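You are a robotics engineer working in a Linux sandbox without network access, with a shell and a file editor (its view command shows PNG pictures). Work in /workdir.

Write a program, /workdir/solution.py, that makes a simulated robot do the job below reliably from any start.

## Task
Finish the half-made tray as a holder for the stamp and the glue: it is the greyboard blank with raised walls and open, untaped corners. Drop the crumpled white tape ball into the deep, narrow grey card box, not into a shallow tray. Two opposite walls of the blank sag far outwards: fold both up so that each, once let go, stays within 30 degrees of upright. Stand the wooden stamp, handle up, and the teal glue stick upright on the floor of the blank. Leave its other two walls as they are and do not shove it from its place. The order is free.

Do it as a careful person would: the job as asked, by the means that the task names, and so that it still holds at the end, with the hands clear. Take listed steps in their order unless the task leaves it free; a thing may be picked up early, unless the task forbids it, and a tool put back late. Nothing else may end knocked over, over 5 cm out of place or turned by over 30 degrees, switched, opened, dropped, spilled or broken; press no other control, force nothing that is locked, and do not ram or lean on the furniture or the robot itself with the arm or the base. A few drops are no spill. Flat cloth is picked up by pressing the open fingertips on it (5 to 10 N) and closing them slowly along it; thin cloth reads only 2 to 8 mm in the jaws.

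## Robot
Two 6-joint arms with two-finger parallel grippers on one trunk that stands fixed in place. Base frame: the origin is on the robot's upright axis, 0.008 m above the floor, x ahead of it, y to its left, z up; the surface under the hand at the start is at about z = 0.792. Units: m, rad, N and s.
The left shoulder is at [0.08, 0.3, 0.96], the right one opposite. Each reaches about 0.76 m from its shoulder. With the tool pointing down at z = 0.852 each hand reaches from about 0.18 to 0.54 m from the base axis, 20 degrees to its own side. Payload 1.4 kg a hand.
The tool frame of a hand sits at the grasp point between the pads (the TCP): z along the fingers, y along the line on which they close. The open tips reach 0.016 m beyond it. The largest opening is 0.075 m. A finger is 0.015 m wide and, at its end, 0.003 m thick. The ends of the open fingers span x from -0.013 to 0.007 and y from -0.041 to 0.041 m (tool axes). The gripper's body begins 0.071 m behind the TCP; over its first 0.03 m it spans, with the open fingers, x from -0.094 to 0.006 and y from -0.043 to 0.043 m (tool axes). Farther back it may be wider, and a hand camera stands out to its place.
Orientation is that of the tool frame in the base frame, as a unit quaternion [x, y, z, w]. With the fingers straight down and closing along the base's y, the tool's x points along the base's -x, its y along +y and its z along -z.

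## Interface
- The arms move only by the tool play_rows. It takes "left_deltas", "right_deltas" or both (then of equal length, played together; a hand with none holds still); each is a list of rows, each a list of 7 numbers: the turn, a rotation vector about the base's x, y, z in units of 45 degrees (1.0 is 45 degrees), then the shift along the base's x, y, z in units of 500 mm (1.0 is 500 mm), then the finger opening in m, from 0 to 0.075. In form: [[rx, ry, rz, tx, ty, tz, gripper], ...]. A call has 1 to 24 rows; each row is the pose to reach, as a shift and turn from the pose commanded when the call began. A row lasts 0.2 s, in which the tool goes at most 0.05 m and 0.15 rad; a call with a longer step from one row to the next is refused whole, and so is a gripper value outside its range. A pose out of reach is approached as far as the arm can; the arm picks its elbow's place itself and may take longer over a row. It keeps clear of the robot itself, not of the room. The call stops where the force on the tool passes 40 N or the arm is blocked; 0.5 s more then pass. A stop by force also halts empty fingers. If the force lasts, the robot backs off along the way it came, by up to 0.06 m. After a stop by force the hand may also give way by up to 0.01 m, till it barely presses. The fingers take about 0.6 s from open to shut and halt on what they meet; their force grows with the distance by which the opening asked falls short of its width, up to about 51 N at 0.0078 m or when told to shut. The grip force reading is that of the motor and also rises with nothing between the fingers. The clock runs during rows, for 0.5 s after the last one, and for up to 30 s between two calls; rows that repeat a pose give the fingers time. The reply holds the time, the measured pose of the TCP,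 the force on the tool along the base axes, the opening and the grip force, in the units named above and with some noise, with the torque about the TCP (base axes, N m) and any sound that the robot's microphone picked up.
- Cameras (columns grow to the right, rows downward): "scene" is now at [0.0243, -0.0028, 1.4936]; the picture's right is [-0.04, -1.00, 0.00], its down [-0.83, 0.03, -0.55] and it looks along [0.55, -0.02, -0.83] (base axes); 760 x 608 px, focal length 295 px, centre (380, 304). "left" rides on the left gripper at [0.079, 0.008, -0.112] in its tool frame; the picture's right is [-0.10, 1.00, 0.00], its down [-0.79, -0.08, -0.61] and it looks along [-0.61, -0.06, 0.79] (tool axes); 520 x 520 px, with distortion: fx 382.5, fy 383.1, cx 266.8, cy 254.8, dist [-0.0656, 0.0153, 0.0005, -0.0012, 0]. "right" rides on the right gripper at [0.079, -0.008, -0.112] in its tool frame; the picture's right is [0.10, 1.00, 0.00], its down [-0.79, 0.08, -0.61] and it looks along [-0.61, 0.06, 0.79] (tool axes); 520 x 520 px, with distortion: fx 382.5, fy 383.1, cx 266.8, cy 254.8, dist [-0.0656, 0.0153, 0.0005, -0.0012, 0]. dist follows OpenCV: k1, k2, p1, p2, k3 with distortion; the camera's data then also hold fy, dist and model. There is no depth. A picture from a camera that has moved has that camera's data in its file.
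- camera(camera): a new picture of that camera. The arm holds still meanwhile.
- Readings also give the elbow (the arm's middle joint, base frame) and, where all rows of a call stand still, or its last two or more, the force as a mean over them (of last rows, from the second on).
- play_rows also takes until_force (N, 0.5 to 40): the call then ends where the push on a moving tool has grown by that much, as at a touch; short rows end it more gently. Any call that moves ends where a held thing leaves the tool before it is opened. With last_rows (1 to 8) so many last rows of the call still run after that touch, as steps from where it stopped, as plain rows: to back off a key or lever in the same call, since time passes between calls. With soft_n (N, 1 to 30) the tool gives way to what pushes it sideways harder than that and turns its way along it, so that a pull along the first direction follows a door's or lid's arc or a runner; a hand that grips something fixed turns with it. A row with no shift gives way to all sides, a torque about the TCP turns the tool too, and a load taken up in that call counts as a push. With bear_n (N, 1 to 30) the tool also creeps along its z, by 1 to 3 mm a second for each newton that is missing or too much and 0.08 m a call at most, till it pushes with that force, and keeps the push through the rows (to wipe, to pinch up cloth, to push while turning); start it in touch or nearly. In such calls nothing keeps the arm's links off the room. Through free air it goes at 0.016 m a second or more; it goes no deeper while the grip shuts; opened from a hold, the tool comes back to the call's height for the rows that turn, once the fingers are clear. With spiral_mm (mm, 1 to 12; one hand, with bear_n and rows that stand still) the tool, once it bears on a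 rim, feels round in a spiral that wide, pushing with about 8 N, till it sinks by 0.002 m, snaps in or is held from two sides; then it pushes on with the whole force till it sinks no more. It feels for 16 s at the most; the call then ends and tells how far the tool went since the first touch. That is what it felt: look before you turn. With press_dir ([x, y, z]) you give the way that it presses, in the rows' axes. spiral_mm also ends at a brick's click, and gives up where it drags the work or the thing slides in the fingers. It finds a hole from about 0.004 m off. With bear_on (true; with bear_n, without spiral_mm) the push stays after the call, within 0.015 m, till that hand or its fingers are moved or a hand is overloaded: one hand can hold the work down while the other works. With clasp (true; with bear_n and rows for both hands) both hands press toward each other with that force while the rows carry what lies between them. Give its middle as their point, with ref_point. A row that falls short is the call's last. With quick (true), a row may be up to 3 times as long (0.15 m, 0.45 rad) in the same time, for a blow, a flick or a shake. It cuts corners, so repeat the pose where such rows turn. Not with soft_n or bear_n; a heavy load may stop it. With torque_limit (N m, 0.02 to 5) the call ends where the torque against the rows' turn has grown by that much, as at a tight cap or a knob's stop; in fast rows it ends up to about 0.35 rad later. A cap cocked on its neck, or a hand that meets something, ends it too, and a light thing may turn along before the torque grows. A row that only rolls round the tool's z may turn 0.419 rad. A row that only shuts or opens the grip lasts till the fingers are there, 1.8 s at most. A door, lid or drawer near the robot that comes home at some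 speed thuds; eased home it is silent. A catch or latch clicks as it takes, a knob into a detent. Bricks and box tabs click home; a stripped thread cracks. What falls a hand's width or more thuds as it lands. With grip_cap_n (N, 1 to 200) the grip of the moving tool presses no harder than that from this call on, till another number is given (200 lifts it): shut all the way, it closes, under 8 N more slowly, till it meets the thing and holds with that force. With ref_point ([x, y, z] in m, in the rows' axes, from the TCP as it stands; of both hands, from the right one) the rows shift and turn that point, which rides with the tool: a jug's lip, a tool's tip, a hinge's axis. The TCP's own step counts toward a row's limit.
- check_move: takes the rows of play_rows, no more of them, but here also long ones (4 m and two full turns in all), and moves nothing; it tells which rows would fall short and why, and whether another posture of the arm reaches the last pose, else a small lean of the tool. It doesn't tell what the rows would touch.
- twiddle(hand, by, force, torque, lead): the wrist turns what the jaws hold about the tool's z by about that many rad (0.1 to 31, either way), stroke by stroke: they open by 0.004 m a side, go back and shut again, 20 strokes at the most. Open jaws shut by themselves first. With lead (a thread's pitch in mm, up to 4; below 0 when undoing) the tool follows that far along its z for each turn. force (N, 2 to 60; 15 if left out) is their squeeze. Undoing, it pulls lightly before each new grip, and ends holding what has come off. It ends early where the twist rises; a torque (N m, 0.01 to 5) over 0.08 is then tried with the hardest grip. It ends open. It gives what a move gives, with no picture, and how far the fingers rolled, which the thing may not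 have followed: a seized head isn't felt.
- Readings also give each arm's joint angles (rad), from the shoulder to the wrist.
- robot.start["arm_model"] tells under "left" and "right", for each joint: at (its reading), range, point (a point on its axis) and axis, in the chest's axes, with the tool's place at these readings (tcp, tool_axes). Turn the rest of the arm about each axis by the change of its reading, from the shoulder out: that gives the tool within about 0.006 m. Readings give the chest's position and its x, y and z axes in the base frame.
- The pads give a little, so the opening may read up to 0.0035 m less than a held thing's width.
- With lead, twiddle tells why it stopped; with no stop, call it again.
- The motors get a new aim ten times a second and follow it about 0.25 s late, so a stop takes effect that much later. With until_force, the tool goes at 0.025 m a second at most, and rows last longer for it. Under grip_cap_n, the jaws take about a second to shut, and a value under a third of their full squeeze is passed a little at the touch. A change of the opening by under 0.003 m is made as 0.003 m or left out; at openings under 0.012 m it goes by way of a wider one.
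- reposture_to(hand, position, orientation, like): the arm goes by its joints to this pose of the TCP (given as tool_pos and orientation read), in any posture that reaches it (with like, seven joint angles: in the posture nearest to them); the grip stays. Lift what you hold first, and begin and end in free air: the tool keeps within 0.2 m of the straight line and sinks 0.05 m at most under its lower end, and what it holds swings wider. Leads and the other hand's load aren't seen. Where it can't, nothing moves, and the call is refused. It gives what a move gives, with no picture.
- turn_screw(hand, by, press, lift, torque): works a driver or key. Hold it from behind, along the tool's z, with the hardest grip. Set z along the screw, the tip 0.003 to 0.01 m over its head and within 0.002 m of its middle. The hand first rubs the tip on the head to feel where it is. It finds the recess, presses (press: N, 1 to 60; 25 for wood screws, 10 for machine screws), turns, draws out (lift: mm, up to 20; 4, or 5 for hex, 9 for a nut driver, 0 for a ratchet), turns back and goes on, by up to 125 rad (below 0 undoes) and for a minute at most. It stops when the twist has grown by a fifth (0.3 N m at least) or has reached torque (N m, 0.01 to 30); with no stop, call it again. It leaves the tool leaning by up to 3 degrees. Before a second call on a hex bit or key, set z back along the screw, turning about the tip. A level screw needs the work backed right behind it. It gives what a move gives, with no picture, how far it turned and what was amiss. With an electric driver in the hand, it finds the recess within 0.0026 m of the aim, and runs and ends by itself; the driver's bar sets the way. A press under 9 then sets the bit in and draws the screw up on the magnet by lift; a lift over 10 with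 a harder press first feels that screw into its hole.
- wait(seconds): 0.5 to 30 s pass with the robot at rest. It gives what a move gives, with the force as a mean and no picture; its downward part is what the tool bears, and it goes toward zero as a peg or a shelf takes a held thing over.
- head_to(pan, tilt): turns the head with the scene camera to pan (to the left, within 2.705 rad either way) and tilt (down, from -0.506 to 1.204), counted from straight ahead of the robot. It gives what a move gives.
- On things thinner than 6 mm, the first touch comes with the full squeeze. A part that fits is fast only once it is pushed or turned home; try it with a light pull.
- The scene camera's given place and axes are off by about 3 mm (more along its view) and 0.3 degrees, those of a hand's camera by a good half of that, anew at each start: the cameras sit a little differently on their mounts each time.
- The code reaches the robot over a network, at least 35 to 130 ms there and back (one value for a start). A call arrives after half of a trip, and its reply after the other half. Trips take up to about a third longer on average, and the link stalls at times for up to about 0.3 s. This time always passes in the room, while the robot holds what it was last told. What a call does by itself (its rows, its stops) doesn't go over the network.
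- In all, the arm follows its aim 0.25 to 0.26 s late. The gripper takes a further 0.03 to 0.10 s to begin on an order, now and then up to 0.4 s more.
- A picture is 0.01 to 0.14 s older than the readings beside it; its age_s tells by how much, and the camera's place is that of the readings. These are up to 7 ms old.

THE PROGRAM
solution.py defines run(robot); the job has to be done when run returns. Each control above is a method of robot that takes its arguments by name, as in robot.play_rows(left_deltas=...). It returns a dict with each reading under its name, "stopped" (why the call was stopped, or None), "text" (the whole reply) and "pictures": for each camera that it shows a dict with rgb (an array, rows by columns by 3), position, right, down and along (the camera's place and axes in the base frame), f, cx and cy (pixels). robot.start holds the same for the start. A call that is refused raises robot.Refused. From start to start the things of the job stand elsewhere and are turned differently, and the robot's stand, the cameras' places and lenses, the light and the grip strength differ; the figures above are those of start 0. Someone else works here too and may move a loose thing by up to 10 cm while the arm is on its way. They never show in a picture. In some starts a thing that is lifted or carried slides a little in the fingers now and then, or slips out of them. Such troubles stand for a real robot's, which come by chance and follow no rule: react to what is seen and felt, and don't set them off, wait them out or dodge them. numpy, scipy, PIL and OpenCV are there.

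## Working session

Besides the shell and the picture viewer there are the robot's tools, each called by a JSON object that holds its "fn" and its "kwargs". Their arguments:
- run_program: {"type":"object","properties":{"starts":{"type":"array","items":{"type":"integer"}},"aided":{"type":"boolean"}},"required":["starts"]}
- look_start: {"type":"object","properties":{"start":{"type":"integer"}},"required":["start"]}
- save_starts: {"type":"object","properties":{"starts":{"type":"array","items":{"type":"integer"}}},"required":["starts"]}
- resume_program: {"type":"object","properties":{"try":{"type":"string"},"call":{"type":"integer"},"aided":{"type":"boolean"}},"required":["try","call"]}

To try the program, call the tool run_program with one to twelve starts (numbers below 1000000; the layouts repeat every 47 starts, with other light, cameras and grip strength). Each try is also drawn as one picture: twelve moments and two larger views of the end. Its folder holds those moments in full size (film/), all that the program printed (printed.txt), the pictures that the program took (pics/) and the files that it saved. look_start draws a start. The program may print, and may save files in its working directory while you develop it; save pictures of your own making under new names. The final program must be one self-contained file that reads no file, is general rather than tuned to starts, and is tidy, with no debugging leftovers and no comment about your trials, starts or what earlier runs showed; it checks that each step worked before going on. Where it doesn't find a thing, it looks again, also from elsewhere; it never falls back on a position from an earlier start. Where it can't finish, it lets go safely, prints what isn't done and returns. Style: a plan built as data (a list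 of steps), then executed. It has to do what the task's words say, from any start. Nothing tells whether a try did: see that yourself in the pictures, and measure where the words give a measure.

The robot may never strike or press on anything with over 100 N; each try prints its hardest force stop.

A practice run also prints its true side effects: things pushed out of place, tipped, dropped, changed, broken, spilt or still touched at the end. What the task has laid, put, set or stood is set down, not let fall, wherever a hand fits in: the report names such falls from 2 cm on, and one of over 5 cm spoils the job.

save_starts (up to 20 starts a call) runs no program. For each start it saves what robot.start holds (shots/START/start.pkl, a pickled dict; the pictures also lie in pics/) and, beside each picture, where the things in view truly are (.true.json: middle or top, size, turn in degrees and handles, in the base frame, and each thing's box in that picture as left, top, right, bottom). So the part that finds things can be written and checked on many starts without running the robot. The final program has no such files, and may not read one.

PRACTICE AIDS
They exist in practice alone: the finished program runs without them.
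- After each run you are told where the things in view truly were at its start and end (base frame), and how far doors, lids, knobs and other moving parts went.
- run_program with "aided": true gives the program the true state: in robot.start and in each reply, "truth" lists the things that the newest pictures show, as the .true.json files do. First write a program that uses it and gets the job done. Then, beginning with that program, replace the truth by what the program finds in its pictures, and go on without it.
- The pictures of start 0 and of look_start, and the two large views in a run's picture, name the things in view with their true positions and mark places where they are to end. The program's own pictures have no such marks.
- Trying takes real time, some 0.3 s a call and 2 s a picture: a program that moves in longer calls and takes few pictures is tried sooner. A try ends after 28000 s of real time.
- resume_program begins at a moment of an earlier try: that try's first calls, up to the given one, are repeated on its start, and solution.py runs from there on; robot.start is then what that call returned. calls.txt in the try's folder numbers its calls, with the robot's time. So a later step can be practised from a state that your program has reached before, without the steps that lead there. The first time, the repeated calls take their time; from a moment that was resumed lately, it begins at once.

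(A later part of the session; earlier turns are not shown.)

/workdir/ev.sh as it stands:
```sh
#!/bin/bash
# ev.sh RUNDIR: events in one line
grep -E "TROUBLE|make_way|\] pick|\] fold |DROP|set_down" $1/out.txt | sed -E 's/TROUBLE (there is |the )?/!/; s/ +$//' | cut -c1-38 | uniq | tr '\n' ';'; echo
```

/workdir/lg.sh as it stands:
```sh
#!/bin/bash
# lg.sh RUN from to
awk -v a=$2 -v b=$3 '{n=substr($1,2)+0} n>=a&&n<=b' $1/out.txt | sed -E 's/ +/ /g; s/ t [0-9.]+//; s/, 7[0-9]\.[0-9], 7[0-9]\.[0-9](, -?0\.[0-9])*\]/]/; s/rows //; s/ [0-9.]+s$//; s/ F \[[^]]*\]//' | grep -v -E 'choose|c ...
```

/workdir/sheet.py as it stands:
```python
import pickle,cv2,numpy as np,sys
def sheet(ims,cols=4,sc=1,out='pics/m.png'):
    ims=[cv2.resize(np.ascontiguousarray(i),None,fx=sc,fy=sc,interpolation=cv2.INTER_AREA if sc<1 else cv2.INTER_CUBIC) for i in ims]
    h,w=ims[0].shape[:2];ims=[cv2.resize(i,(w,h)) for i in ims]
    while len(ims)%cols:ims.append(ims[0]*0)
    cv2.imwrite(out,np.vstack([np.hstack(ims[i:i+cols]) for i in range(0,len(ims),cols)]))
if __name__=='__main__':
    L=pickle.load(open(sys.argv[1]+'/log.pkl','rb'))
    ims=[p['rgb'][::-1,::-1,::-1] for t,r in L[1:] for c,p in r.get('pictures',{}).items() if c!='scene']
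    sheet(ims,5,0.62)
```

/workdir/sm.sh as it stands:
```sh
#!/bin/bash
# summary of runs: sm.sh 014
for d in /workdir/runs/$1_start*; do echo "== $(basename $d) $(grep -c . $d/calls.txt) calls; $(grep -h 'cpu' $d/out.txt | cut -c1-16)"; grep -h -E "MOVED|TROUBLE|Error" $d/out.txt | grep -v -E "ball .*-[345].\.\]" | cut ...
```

{"fn": "run_program", "kwargs": {"starts": [200019,200020,200021,200022], "aided": true}}

```text
start 200019: the program ran to its end; ended at 525 s after 212 calls; force stops 0; side effects: stamp tipped; picture: runs/030_start200019/film.png
truly, at the start (base frame, m): crumpled tape ball middle [0.596, -0.094, 0.831], turned -90.0 degrees; deep card box middle [0.638, 0.123, 0.837], turned -18.0 degrees; blank wall middle [0.593, -0.157, 0.819], turned to 39.2 degrees (shut 0.0, open 90.0); blank wall middle [0.598, -0.032, 0.819], turned to 39.2 degrees (shut 0.0, open 90.0); lot stamp middle [0.651, -0.206, 0.844], turned 15.0 degrees; greyboard blank middle [0.595, -0.095, 0.808], turned -92.0 degrees; glue stick middle [0.475, 0.067, 0.855], turned 179.0 degrees; cream card strip middle [0.547, 0.362, 0.809], turned -90.0 degrees; cream card strip middle [0.556, 0.337, 0.807], turned -90.0 degrees; white card strip middle [0.462, 0.474, 0.807], turned -90.0 degrees; cream card strip middle [0.618, 0.385, 0.807], turned -90.0 degrees; blank wall middle [0.541, -0.093, 0.824], turned to 73.1 degrees (shut 0.0, open 90.0); grey card tray middle [0.499, 0.547, 0.825], turned 178.0 degrees; cream card strip middle [0.504, 0.552, 0.809], turned 161.0 degrees; tape roll middle [0.652, -0.508, 0.879], turned to -0.0 degrees (shut 0.0, open 360.0); blank wall middle [0.65, -0.097, 0.824], turned to 73.1 degrees (shut 0.0, open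 90.0)
truly, at the end (base frame, m): crumpled tape ball middle [0.654, 0.119, 0.837], turned -74.0 degrees; deep card box middle [0.638, 0.122, 0.837], turned -18.0 degrees; blank wall middle [0.592, -0.149, 0.825], turned to 74.3 degrees (shut 0.0, open 90.0); blank wall middle [0.597, -0.041, 0.825], turned to 75.6 degrees (shut 0.0, open 90.0); lot stamp middle [0.602, -0.099, 0.829], turned 178.0 degrees; greyboard blank middle [0.595, -0.095, 0.808], turned -93.0 degrees; glue stick middle [0.6, -0.068, 0.857], turned 121.0 degrees; white card strip middle [0.462, 0.474, 0.807], turned -90.0 degrees; grey card tray middle [0.499, 0.547, 0.825], turned 178.0 degrees; cream card strip middle [0.504, 0.552, 0.809], turned 161.0 degrees; grey card tray middle [0.188, -0.661, 0.683], turned 12.0 degrees; grey card tray middle [-0.011, -0.608, 0.673], turned -135.0 degrees; grey card strip middle [0.522, 0.647, 0.823], turned -164.0 degrees; white card strip middle [0.523, 0.655, 0.826], turned -170.0 degrees; white card strip middle [0.523, 0.648, 0.817], turned -177.0 degrees; white card strip middle [0.522, 0.646, 0.813], turned -178.0 degrees
truly, parts that move: blank wall turns from 0 (shut) to 90 (open) degrees: 39.2 at the start, 38.9 to 39.2 on the way, 38.9 at the end; blank wall turns from 0 (shut) to 90 (open) degrees: 39.2 at the start, 38.5 to 75.6 on the way, 75.6 at the end; blank wall turns from 0 (shut) to 90 (open) degrees: 73.1 at the start, 73.1 to 73.2 on the way, 73.2 at the end; tape roll turns from 0 (shut) to 360 (open) degrees: -0 at the start, -0 to -0 on the way, -0 at the end; blank wall turns from 0 (shut) to 90 (open) degrees: 73.1 at the start, 73.1 to 73.2 on the way, 73.2 at the end; blank wall turns from 0 (shut) to 90 (open) degrees: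 0 at the start, 0 to 0 on the way, 0 at the end; blank wall turns from 0 (shut) to 90 (open) degrees: -0.1 at the start, -0.1 to -0.1 on the way, -0.1 at the end; blank wall turns from 0 (shut) to 90 (open) degrees: 0 at the start, 0 to 0 on the way, 0 at the end
Trouble: injected.
Trouble: injected in clear.
Trouble: injected in clear.
Trouble: injected.
Trouble: injected in clear.
Trouble: injected in clear.
Trouble: the stamp is not where it was.
Trouble: the stamp is not where it was.
Trouble: the stamp is not where it was.
Trouble: injected.
Trouble: injected in clear.
Trouble: injected in clear.
Trouble: nothing can be moved to make way at the stamp.
Trouble: nothing can be moved to make way at the stamp.
Trouble: the stamp is not where it was.
Trouble: nothing can be moved to make way at the stamp.
Done: the tape ball is in the deep box
Done: the blank's right wall stays up
Done: the blank's left wall stays up
NOT done: the stamp stands in the blank
Done: the glue stick stands in the blank

start 200020: the program ran to its end; ended at 294 s after 168 calls; force stops 0; side effects: none; picture: runs/030_start200020/film.png
truly, at the start (base frame, m): crumpled tape ball middle [0.606, -0.049, 0.831], turned -87.0 degrees; deep card box middle [0.7, 0.161, 0.837], turned -87.0 degrees; blank wall middle [0.607, -0.112, 0.819], turned to 39.2 degrees (shut 0.0, open 90.0); blank wall middle [0.604, 0.013, 0.819], turned to 39.2 degrees (shut 0.0, open 90.0); lot stamp middle [0.635, -0.173, 0.845], turned 81.0 degrees; greyboard blank middle [0.605, -0.05, 0.808], turned -89.0 degrees; glue stick middle [0.606, 0.127, 0.856], turned 9.0 degrees; cream card strip middle [0.54, 0.379, 0.808], turned -87.0 degrees; cream card strip middle [0.53, 0.403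, 0.809], turned -87.0 degrees; white card strip middle [0.438, 0.51, 0.808], turned -87.0 degrees; white card strip middle [0.556, 0.476, 0.809], turned -87.0 degrees; blank wall middle [0.551, -0.051, 0.825], turned to 73.1 degrees (shut 0.0, open 90.0); grey card tray middle [0.471, 0.585, 0.825], turned -179.0 degrees; tape roll middle [0.687, -0.459, 0.879], turned to -0.0 degrees (shut 0.0, open 360.0); tape dispenser middle [0.689, -0.491, 0.854], turned -87.0 degrees; blank wall middle [0.66, -0.048, 0.825], turned to 73.1 degrees (shut 0.0, open 90.0)
truly, at the end (base frame, m): crumpled tape ball middle [0.689, 0.155, 0.836], turned -84.0 degrees; deep card box middle [0.702, 0.161, 0.837], turned -87.0 degrees; blank wall middle [0.606, -0.101, 0.825], turned to 74.9 degrees (shut 0.0, open 90.0); blank wall middle [0.605, 0.007, 0.825], turned to 76.0 degrees (shut 0.0, open 90.0); lot stamp middle [0.602, -0.077, 0.846], turned -179.0 degrees; greyboard blank middle [0.605, -0.047, 0.808], turned -89.0 degrees; glue stick middle [0.584, -0.03, 0.857], turned 2.0 degrees; white card strip middle [0.438, 0.51, 0.808], turned -87.0 degrees; grey card tray middle [0.471, 0.585, 0.825], turned -179.0 degrees; grey card tray middle [0.233, -0.64, 0.684], turned 15.0 degrees; cream card strip middle [0.475, 0.59, 0.81], turned 164.0 degrees; grey card strip middle [0.488, 0.686, 0.823], turned -160.0 degrees; white card strip middle [0.488, 0.694, 0.826], turned -167.0 degrees; white card strip middle [0.488, 0.687, 0.818], turned -174.0 degrees; white card strip middle [0.488, 0.686, 0.814], turned -174.0 degrees; white card strip middle [0.488, 0.696, 0.825], turned -173.0 degrees
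truly, parts that move: blank wall turns from 0 (shut) to 90 (open) degrees: 39.2 at the start, 39.1 to 39.2 on the way, 39.1 at the end; blank wall turns from 0 (shut) to 90 (open) degrees: 39.2 at the start, 39.1 to 39.2 on the way, 39.1 at the end; blank wall turns from 0 (shut) to 90 (open) degrees: 73.1 at the start, 73.1 to 73.1 on the way, 73.1 at the end; tape roll turns from 0 (shut) to 360 (open) degrees: -0 at the start, -0 to -0 on the way, -0 at the end; blank wall turns from 0 (shut) to 90 (open) degrees: 73.1 at the start, 73.1 to 73.2 on the way, 73.2 at the end; blank wall turns from 0 (shut) to 90 (open) degrees: 0 at the start, 0 to 0 on the way, 0 at the end; blank wall turns from 0 (shut) to 90 (open) degrees: 0 at the start, 0 to 0 on the way, 0 at the end; blank wall turns from 0 (shut) to 90 (open) degrees: -0.1 at the start, -0.1 to -0.1 on the way, -0.1 at the end
Trouble: injected.
Trouble: injected in clear.
Trouble: injected in clear.
Trouble: injected.
Trouble: injected in clear.
Trouble: injected in clear.
Trouble: injected.
Trouble: injected in clear.
Trouble: injected in clear.
Done: the tape ball is in the deep box
Done: the blank's right wall stays up
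Done: the blank's left wall stays up
Done: the stamp stands in the blank
Done: the glue stick stands in the blank

start 200021: the program ran to its end; ended at 867 s after 346 calls; force stops 0; side effects: glue stick tipped; stamp tipped; blank was pushed out of place; picture: runs/030_start200021/film.png
truly, at the start (base frame, m): crumpled tape ball middle [0.543, -0.125, 0.816], turned -96.0 degrees; deep card box middle [0.617, 0.051, 0.822], turned 82.0 degrees; blank wall middle [0.532, -0.187, 0.804], turned to 39.2 degrees (shut 0.0, open 90.0); blank wall middle [0.551, -0.063, 0.804], turned to 39.2 degrees (shut 0.0, open 90.0); lot stamp middle [0.624, -0.195, 0.83], turned 157.0 degrees; greyboard blank middle [0.542, -0.125, 0.793], turned -98.0 degrees; glue stick middle [0.507, 0.064, 0.841], turned 122.0 degrees; cream card strip middle [0.544, 0.335, 0.794], turned -96.0 degrees; cream card strip middle [0.551, 0.309, 0.793], turned -96.0 degrees; white card strip middle [0.472, 0.455, 0.793], turned -96.0 degrees; blank wall middle [0.488, -0.117, 0.81], turned to 73.1 degrees (shut 0.0, open 90.0); white card strip middle [0.583, 0.402, 0.793], turned -96.0 degrees; cream card strip middle [0.618, 0.35, 0.793], turned -96.0 degrees; grey card tray middle [0.518, 0.524, 0.81], turned 172.0 degrees; blank wall middle [0.596, -0.133, 0.81], turned to 73.1 degrees (shut 0.0, open 90.0); cream card strip middle [0.523, 0.528, 0.795], turned 155.0 degrees
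truly, at the end (base frame, m): crumpled tape ball middle [0.626, 0.046, 0.816], turned -101.0 degrees; deep card box middle [0.617, 0.051, 0.822], turned 82.0 degrees; blank wall middle [0.413, -0.356, 0.807], turned to 55.3 degrees (shut 0.0, open 90.0); blank wall middle [0.446, -0.248, 0.81], turned to 75.9 degrees (shut 0.0, open 90.0); lot stamp middle [0.436, -0.335, 0.808], turned 49.0 degrees; greyboard blank middle [0.431, -0.3, 0.793], turned -107.0 degrees; glue stick middle [0.439, -0.269, 0.806], turned -106.0 degrees; white card strip middle [0.472, 0.455, 0.793], turned -96.0 degrees; grey card tray middle [0.518, 0.524, 0.81], turned 172.0 degrees; grey card tray middle [0.074, -0.642, 0.669], turned 6.0 degrees; blank wall middle [0.37, -0.281, 0.803], turned to 36.5 degrees (shut 0.0, open 90.0); cream card strip middle [0.523, 0.528, 0.795], turned 155.0 degrees; tape strip end middle [0.543, -0.623, 0.875], turned -96.0 degrees; tape roll middle [0.552, -0.542, 0.864], turned to -0.0 degrees (shut 0.0, open 360.0); tape strip middle [0.54, -0.652, 0.875], turned -96.0 degrees; grey card strip middle [0.552, 0.62, 0.808], turned -170.0 degrees
truly, parts that move: blank wall turns from 0 (shut) to 90 (open) degrees: 39.2 at the start, 38.8 to 39.2 on the way, 38.8 at the end; blank wall turns from 0 (shut) to 90 (open) degrees: 39.2 at the start, 38.8 to 39.2 on the way, 38.8 at the end; blank wall turns from 0 (shut) to 90 (open) degrees: 73.1 at the start, 73.1 to 73.2 on the way, 73.2 at the end; blank wall turns from 0 (shut) to 90 (open) degrees: 73.1 at the start, 73.1 to 73.2 on the way, 73.2 at the end; tape roll turns from 0 (shut) to 360 (open) degrees: -0 at the start, -0 to -0 on the way, -0 at the end; blank wall turns from 0 (shut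) to 90 (open) degrees: 0 at the start, 0 to 0 on the way, 0 at the end; blank wall turns from 0 (shut) to 90 (open) degrees: 0 at the start, 0 to 0 on the way, 0 at the end; blank wall turns from 0 (shut) to 90 (open) degrees: -0.1 at the start, -0.1 to -0.1 on the way, -0.1 at the end
Trouble: injected.
Trouble: injected in clear.
Trouble: injected in clear.
Trouble: the ball is not in the fingers.
Trouble: injected.
Trouble: injected in clear.
Trouble: injected in clear.
Trouble: nothing can be moved to make way at the stamp.
Trouble: the stamp is not in the fingers.
Trouble: nothing can be moved to make way at the stamp.
Trouble: injected.
Trouble: injected in clear.
Trouble: injected in clear.
Trouble: nothing can be moved to make way at the glue.
Trouble: nothing can be moved to make way at the glue.
Trouble: nothing can be moved to make way at the glue.
Trouble: the glue is not in the fingers.
Trouble: nothing can be moved to make way at the glue.
Trouble: nothing can be moved to make way at the glue.
Trouble: nothing can be moved to make way at the glue.
Done: the tape ball is in the deep box
NOT done: the blank's right wall stays up
Done: the blank's left wall stays up
NOT done: the stamp stands in the blank
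NOT done: the glue stick stands in the blank

start 200022: the program ran to its end; ended at 305 s after 184 calls; force stops 0; side effects: none; picture: runs/030_start200022/film.png
truly, at the start (base frame, m): crumpled tape ball middle [0.599, 0.003, 0.828], turned -84.0 degrees; deep card box middle [0.682, 0.217, 0.834], turned -84.0 degrees; blank wall middle [0.603, -0.06, 0.816], turned to 39.2 degrees (shut 0.0, open 90.0); blank wall middle [0.594, 0.065, 0.816], turned to 39.2 degrees (shut 0.0, open 90.0); lot stamp middle [0.737, -0.169, 0.841], turned 27.0 degrees; greyboard blank middle [0.598, 0.002, 0.805], turned -86.0 degrees; glue stick middle [0.627, 0.289, 0.852], turned 7.0 degrees; cream card strip middle [0.511, 0.427, 0.805], turned -84.0 degrees; cream card strip middle [0.499, 0.451, 0.806], turned -84.0 degrees; cream card strip middle [0.567, 0.482, 0.805], turned -84.0 degrees; white card strip middle [0.521, 0.525, 0.805], turned -84.0 degrees; tape roll middle [0.701, -0.402, 0.876], turned to -0.0 degrees (shut 0.0, open 360.0); blank wall middle [0.544, -0.002, 0.822], turned to 73.1 degrees (shut 0.0, open 90.0); tape dispenser middle [0.705, -0.434, 0.851], turned -84.0 degrees; grey card tray middle [0.742, 0.36, 0.824], turned -111.0 degrees; tape strip end middle [0.711, -0.483, 0.887], turned -84.0 degrees
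truly, at the end (base frame, m): crumpled tape ball middle [0.686, 0.216, 0.828], turned -40.0 degrees; deep card box middle [0.682, 0.217, 0.834], turned -84.0 degrees; blank wall middle [0.601, -0.052, 0.822], turned to 75.4 degrees (shut 0.0, open 90.0); blank wall middle [0.594, 0.056, 0.822], turned to 75.3 degrees (shut 0.0, open 90.0); lot stamp middle [0.593, -0.027, 0.843], turned 4.0 degrees; greyboard blank middle [0.598, 0.002, 0.805], turned -86.0 degrees; glue stick middle [0.579, 0.02, 0.854], turned -7.0 degrees; white card strip middle [0.402, 0.552, 0.805], turned -84.0 degrees; grey card tray middle [0.43, 0.63, 0.822], turned -176.0 degrees; cream card strip middle [0.435, 0.635, 0.807], turned 167.0 degrees; grey card tray middle [0.258, -0.606, 0.681], turned 18.0 degrees; grey card strip middle [0.442, 0.731, 0.82], turned -157.0 degrees; white card strip middle [0.442, 0.739, 0.823], turned -164.0 degrees; white card strip middle [0.442, 0.732, 0.814], turned -171.0 degrees; white card strip middle [0.442, 0.73, 0.81], turned -171.0 degrees; cream card strip middle [0.499, 0.451, 0.806], turned -84.0 degrees
truly, parts that move: blank wall turns from 0 (shut) to 90 (open) degrees: 39.2 at the start, 38.2 to 39.2 on the way, 38.2 at the end; blank wall turns from 0 (shut) to 90 (open) degrees: 39.2 at the start, 38.2 to 75.4 on the way, 75.3 at the end; tape roll turns from 0 (shut) to 360 (open) degrees: -0 at the start, -0 to -0 on the way, -0 at the end; blank wall turns from 0 (shut) to 90 (open) degrees: 73.1 at the start, 73.1 to 73.6 on the way, 73.6 at the end; blank wall turns from 0 (shut) to 90 (open) degrees: 73.1 at the start, 73.1 to 73.4 on the way, 73.4 at the end; blank wall turns from 0 (shut) to 90 (open) degrees: 0 at the start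, 0 to 0 on the way, 0 at the end; blank wall turns from 0 (shut) to 90 (open) degrees: 0 at the start, 0 to 0 on the way, 0 at the end; blank wall turns from 0 (shut) to 90 (open) degrees: -0.1 at the start, -0.1 to -0.1 on the way, -0.1 at the end
Trouble: injected.
Trouble: injected.
Trouble: injected.
Done: the tape ball is in the deep box
Done: the blank's right wall stays up
Done: the blank's left wall stays up
Done: the stamp stands in the blank
Done: the glue stick stands in the blank
```

```bash
cd /workdir && ./sm.sh 030 | grep -v injected | head -70; ./ev.sh runs/030_start200021
```

```text
== 030_start200019 212 calls; [212] cpu 305.48
[20] MOVED crumpled tape ball [ -1.   3. -10.] yaw 5.0 tilt 0
[84] MOVED greyboard blank [ 1. 10.  0.] yaw 0.0 tilt 0
[105] MOVED greyboard blank [-12.   1.  31.] yaw 0.0 tilt 40
[106] MOVED lot stamp [ 78.  -2. -31.] yaw 178.0 tilt 106
[106] MOVED greyboard blank [ 13.  -1. -31.] yaw 0.0 tilt 0
[113] TROUBLE the stamp is not where it was
[116] TROUBLE the stamp is not where it was
[119] TROUBLE the stamp is not where it was
[123] TROUBLE there is no way to move the stamp
[125] TROUBLE there is no way to move the stamp
[127] TROUBLE the stamp is not where it was
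[129] TROUBLE there is no way to move the stamp
[133] TROUBLE there is no way to move the stamp
[135] TROUBLE the stamp is not where it was
[137] TROUBLE there is no way to move the stamp
[141] TROUBLE there is no way to move the stamp
[143] TROUBLE the stamp is not where it was
[160] MOVED glue stick [ -7.  -4. -11.] yaw 3.0 tilt 0
[188] TROUBLE there is no way to move the stamp
[190] TROUBLE there is no way to move the stamp
[190] TROUBLE there is no way to move the stamp
[192] TROUBLE there is no way to move the stamp
[192] TROUBLE nothing can be moved to make way at the stamp
[194] TROUBLE there is no way to move the stamp
[196] TROUBLE there is no way to move the stamp
[196] TROUBLE there is no way to move the stamp
[198] TROUBLE there is no way to move the stamp
[198] TROUBLE nothing can be moved to make way at the stamp
[200] TROUBLE there is no way to move the stamp
[202] TROUBLE the stamp is not where it was
[204] TROUBLE there is no way to move the stamp
[208] TROUBLE there is no way to move the stamp
[208] TROUBLE there is no way to move the stamp
[210] TROUBLE there is no way to move the stamp
[210] TROUBLE nothing can be moved to make way at the stamp
NOT done: the stamp stands in the blank
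== 030_start200020 168 calls; [168] cpu 64.487
[19] MOVED crumpled tape ball [ -8.   4. -13.] yaw -2.0 tilt 0
[60] MOVED greyboard blank [ 3. -8.  0.] yaw 0.0 tilt 0
[81] MOVED greyboard blank [ 2. 11.  0.] yaw -1.0 tilt 0
[83] MOVED greyboard blank [-4. -5.  0.] yaw 0.0 tilt 0
[103] MOVED lot stamp [ -3.  -9. -12.] yaw 0.0 tilt 0
[141] MOVED glue stick [-8.  5. -9.] yaw 0.0 tilt 0
== 030_start200021 346 calls; [346] cpu 441.73
[18] MOVED crumpled tape ball [ -3.   2. -16.] yaw 1.0 tilt 0
[31] MOVED crumpled tape ball [20. -8.  0.] yaw -13.0 tilt 0
[31] TROUBLE the ball is not in the fingers
[41] MOVED crumpled tape ball [5. 4. 0.] yaw 0.0 tilt 0
[71] MOVED greyboard blank [6. 0. 0.] yaw -1.0 tilt 0
[93] MOVED greyboard blank [ 8. 11.  0.] yaw -1.0 tilt 0
[95] MOVED greyboard blank [-10.  -8.   0.] yaw 0.0 tilt 0
[115] MOVED greyboard blank [-10.   2.  29.] yaw 0.0 tilt 37
[116] MOVED lot stamp [33. -7. -8.] yaw 9.0 tilt 59
[116] MOVED greyboard blank [ 10.  -2. -20.] yaw 0.0 tilt 10
[117] MOVED lot stamp [ 46.  -7. -22.] yaw -190.0 tilt 106
[117] MOVED greyboard blank [ 1. -1. -9.] yaw 0.0 tilt 0
[125] TROUBLE there is no way to move the stamp
[127] TROUBLE there is no way to move the stamp
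[129] TROUBLE there is no way to move the stamp
[129] TROUBLE nothing can be moved to make way at the stamp
[131] TROUBLE there is no way to move the stamp
[133] TROUBLE there is no way to move the stamp
[138] MOVED lot stamp [ 47. -11.  -2.] yaw 62.0 tilt 102
[138] MOVED greyboard blank [ 40. -24.   0.] yaw 10.0 tilt 0
[143] TROUBLE the stamp is not in the fingers
[147] TROUBLE there is no way to move the stamp
[149] TROUBLE there is no way to move the stamp
[149] TROUBLE there is no way to move the stamp
[153] TROUBLE there is no way to move the stamp
[5] pick ball;[16] !injected ball;[16] !injected clear;[23] pick ball;[31] !ball is not in the fingers;[35] pick ball;[44] set_down left  box;[57] fold 3;[81] fold 1;[103] pick stamp;[114] !injected stamp;[114] !injected clear;[125] pick stamp;[125] !no way to move the stamp;[127] !no way to move the stamp;[127] make_way  stamp;[127] pick stamp;[129] !no way to move the stamp;[129] !nothing can be moved to make wa;[131] pick stamp;[131] !no way to move the stamp;[133] !no way to move the stamp;[133] make_way  stamp;[133] pick stamp;[143] !stamp is not in the fingers;[147] pick stamp;[147] !no way to move the stamp;[149] !no way to move the stamp;[149] make_way  stamp;[149] pick stamp;[149] !no way to move the stamp;[153] !no way to move the stamp;[153] !nothing can be moved to make wa;[155] pick glue;[164] !injected glue;[164] !injected clear;[175] pick glue;[175] !no way to move the glue;[177] !no way to move the glue;[177] make_way  glue;[177] pick glue;[177] !no way to move the glue;[179] !no way to move the glue;[179] !nothing can be moved to make wa;[181] pick glue;[181] !no way to move the glue;[183] !no way to move the glue;[183] make_way  glue;[183] pick glue;[183] !no way to move the glue;[185] !no way to move the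 glue;[185] !nothing can be moved to make wa;[187] pick glue;[187] !no way to move the glue;[189] !no way to move the glue;[189] make_way  glue;[189] pick glue;[189] !no way to move the glue;[191] !no way to move the glue;[191] !nothing can be moved to make wa;[193] pick stamp;[193] !no way to move the stamp;[195] !no way to move the stamp;[195] make_way  stamp;[195] pick stamp;[202] set_down right;[217] !blank is not where it was;[220] !blank is not where it was;[225] pick stamp;[225] !no way to move the stamp;[227] !no way to move the stamp;[227] make_way  stamp;[227] pick stamp;[235] set_down right;[248] pick stamp;[248] !no way to move the stamp;[250] !no way to move the stamp;[250] make_way  stamp;[250] pick stamp;[258] set_down right;[273] !blank is not where it was;[275] !blank is not where it was;[277] !blank is not where it was;[279] !blank is not where it was;[281] pick stamp;[283] !no way to move the stamp;[283] make_way  stamp;[283] pick stamp;[290] set_down right;[303] pick glue;[303] !no way to move the glue;[305] !no way to move the glue;[305] make_way  glue;[305] pick glue;[312] set_down right;[314] !glue is not in the fingers;[320] !glue is not where it was;[323] !glue is not where it was;[328] pick glue;[328] !no way to move the glue;[330] !no way to move the glue;[330] make_way  glue;[330] pick glue;[330] !no way to move the glue;[332] !no way to move the glue;[332] !nothing can be moved to make wa;[334] pick glue;[334] !no way to move the glue;[336] !no way to move the glue;[336] make_way  glue;[336] pick glue;[336] !no way to move the glue;[338] !no way to move the glue;[338] !nothing can be moved to make wa;[340] pick glue;[340] !no way to move the glue;[342] !no way to move the glue;[342] make_way  glue;[342] pick glue;[342] !no way to move the glue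;[344] !no way to move the glue;[344] !nothing can be moved to make wa;
```

View /workdir/runs/030_start200021/film.png

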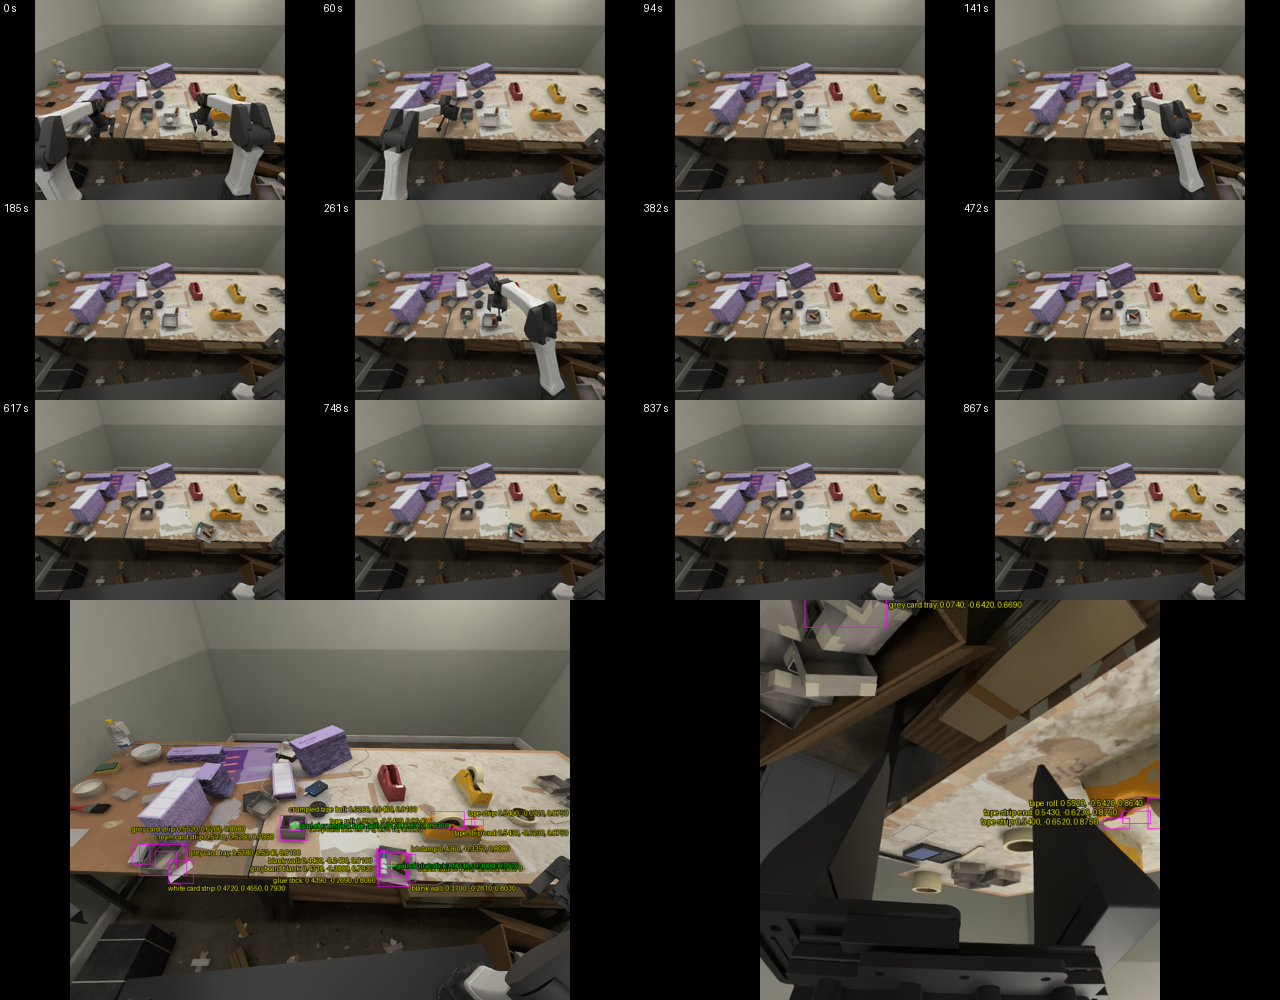

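```bash
cd /workdir && ./lg.sh runs/030_start200021 133 143 165 | grep -v -E "find (box|glue|ball)"; echo; ./lg.sh runs/030_start200021 195 212 165 | grep -v -E "find (box|ball)"; python3 show.py runs/030_start200021 127 133 135 137 197 199 204 206
```

```text
[133] find blank x1 0.66 at [ 542.1 -127.3 814.7] moved [-7.8 -5.9 0. ] lean 0 [72.4 74. 72.5 75.7] err [ 1.1 -0.3 4.9] tilt 0
[133] find stamp x1 0.62 at [ 556. -160.5 819.8] moved [-5.6 -6.3 0. ] lean 105 err [5. 0.5 4.8] tilt 106
[133] arm [-5.2 -1.4 5.2] [-1.8 0.4 0.4] table 797.9
[133] TROUBLE there is no way to move the stamp
[133] make_way stamp
[133] pick stamp 
[134] right 5 [ 500.3 -151. 943.5] open 0.0725 0.1 true [ 551. -161. 815.] y-14 t106 
[134] look right stamp
[135] find stamp x1 0.53 at [ 555.5 -159.2 819.8] moved [-0.5 1.3 0. ] lean 105 err [4.5 1.8 4.8] tilt 106
[135] arm [-6.5 -2.5 4.9] [-2.2 0.2 0.5] table 797.9
[136] right 9 [ 522.2 -172.9 849.8] open 0.0495 0.2 true [ 553. -160. 815.] y-13 t106 
[136] look right stamp
[137] find blank x1 0.54 at [ 540.9 -130.2 814.7] moved [-1.1 -2.9 0. ] lean 0 [72.4 74. 72.5 75.7] err [-0.1 -3.2 4.9] tilt 0
[137] find stamp x1 0.23 at [ 555.5 -162.5 819.8] moved [ 0. -3.3 0. ] lean 105 err [ 2.5 -2.5 4.8] tilt 106
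[137] arm [-4.4 -1.2 5.7] [-1.4 0.4 0.2] table 797.9
[138] MOVED lot stamp [ 47. -11. -2.] yaw 62.0 tilt 102
[138] MOVED greyboard blank [ 40. -24. 0.] yaw 10.0 tilt 0
[138] right 4 [ 580.5 -161.3 826.8] open 0.0495 0.7 true [ 600. -171. 813.] y49 t102 
[139] right 2 [ 578.9 -161.5 824.4] open 0.0499 0.6 true [ 598. -174. 812.] y47 t98 
[140] right 2 [ 578.6 -161. 824. ] open 0.0499 1.0 true [ 598. -174. 812.] y47 t97 
[141] right 2 [ 582. -161.6 829.5] open 0.0398 22.0 true [ 599. -177. 812.] y43 t100 
[142] right 5 [ 582.3 -161.5 845.4] open 0.0 29.8 stopped in row 4 (right hand): the held thing left the tool; the commanded pose is now the measured one true [ 601.
[143] right 2 [ 582.3 -161.7 845.4] open 0.0 29.6 true [ 601. -179. 808.] y39 t90 
[143] TROUBLE the stamp is not in the fingers
[143] clear right

[195] find blank x1 0.50 at [ 590.4 -155.3 814.7] moved [-3.2 -4.3 0. ] lean 0 [72.4 74. 72.5 75.7] err [6.4 0.7 4.9] tilt 0
[195] find glue x1 0.54 at [ 589.3 -117.5 811.7] moved [-6.6 -6. 0. ] lean 88 err [ 1.3 -0.5 5.7] tilt 90
[195] find stamp x1 0.76 at [ 608. -177. 811.9] moved [-5.7 -4.5 0. ] lean 90 err [5. 1. 3.9] tilt 90
[195] arm [-0.8 2.7 3.4] [-1.3 0.7 0.1] table 797.9
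[195] TROUBLE there is no way to move the stamp
[195] make_way stamp
[195] pick stamp 
[196] right 5 [ 539.3 -167.3 931.5] open 0.0741 0.1 true [ 603. -178. 808.] y41 t90 
[196] look right stamp
[197] find glue x1 0.63 at [ 587.3 -115.5 811.7] moved [-2. 2. 0.] lean 88 err [-0.7 1.5 5.7] tilt 90
[197] find stamp x1 0.73 at [ 607.1 -175.6 811.9] moved [-0.9 1.4 0. ] lean 90 err [4.1 2.4 3.9] tilt 90
[197] arm [0.7 1.8 5.7] [-1. 0.3 0.3] table 797.9
[198] right 5 [ 583.4 -209.7 866.5] open 0.053 0.1 true [ 603. -178. 808.] y41 t90 
[198] look right stamp
[199] find stamp x1 0.79 at [ 608.4 -176.9 811.9] moved [ 1.3 -1.3 0. ] lean 90 err [5.4 1.1 3.9] tilt 90
[199] arm [2. 2. 5.4] [-0.6 0.4 0.2] table 797.9
[200] right 4 [ 612.6 -197.6 816.8] open 0.0499 0.1 true [ 603. -178. 808.] y41 t90 
[201] MOVED greyboard blank [18. 12. 1.] yaw -14.0 tilt 1
[201] MOVED glue stick [25. 7. 1.] yaw 147.0 tilt 89
[201] right 2 [ 616.9 -196.5 819.2] open 0.0285 26.8 true [ 604. -175. 809.] y43 t89 
[202] MOVED greyboard blank [-4. -6. 21.] yaw 0.0 tilt 26
[202] right 4 [ 614.5 -197.6 862.6] open 0.0285 25.4 true [ 601. -176. 852.] y43 t89 
[202] set_down right 
[203] MOVED greyboard blank [ -61. -137. 0.] yaw -26.0 tilt 26
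[203] MOVED glue stick [ -45. -148. 0.] yaw -25.0 tilt 89
[203] right 13 [ 532.1 -338.3 861. ] open 0.0285 26.3 true [ 529. -313. 852.] y17 t88 
[203] look right
[204] find stamp x1 0.77 at [ 534.8 -312.4 856. ] moved [-0.3 0.5 0.7] lean 89 err [5.8 0.6 4. ] tilt 88
[204] arm [2. 2. 5.4] [-0.6 0.4 0.2] table 797.9
[205] MOVED greyboard blank [ 5. 3. -11.] yaw -3.0 tilt 13
[205] MOVED glue stick [ 7. 2. -1.] yaw -4.0 tilt 90
[205] right 2 [ 531.6 -338.3 838.4] open 0.0285 26.1 true [ 530. -312. 830.] y14 t90 
[205] look right
[206] find stamp x1 0.77 at [ 535.6 -312.2 834.1] moved [-0.1 -0.1 0.1] lean 90 err [ 5.6 -0.2 4.1] tilt 90
[206] arm [2. 2. 5.4] [-0.6 0.4 0.2] table 797.9
[207] right 1 [ 532.1 -338.3 830.8] open 0.0285 25.8 true [ 530. -312. 823.] y14 t90 
[208] MOVED greyboard blank [ 2. 0. -7.] yaw 0.0 tilt 0
[208] right 3 [ 533.6 -337.4 816.2] open 0.0285 25.4 true [ 532. -313. 809.] y14 t89 
[208] look right
[209] find stamp x1 0.76 at [ 537.4 -311.6 812.3] moved [-0.4 -0.3 0.3] lean 90 err [5.4 1.4 3.3] tilt 89
[209] arm [2. 2. 5.4] [-0.6 0.4 0.2] table 797.9
[210] right 2 [ 533.7 -337.4 816.7] open 0.0456 0.1 true [ 532. -313. 808.] y14 t90 
[211] right 4 [ 501.7 -334.6 866.7] open 0.0456 0.1 true [ 532. -313. 808.] y14 t90 
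[211] clear right
[212] right 2 [ 501.7 -334.6 866.7] open 0.0456 0.0 true [ 532. -313. 808.] y14 t90 
```

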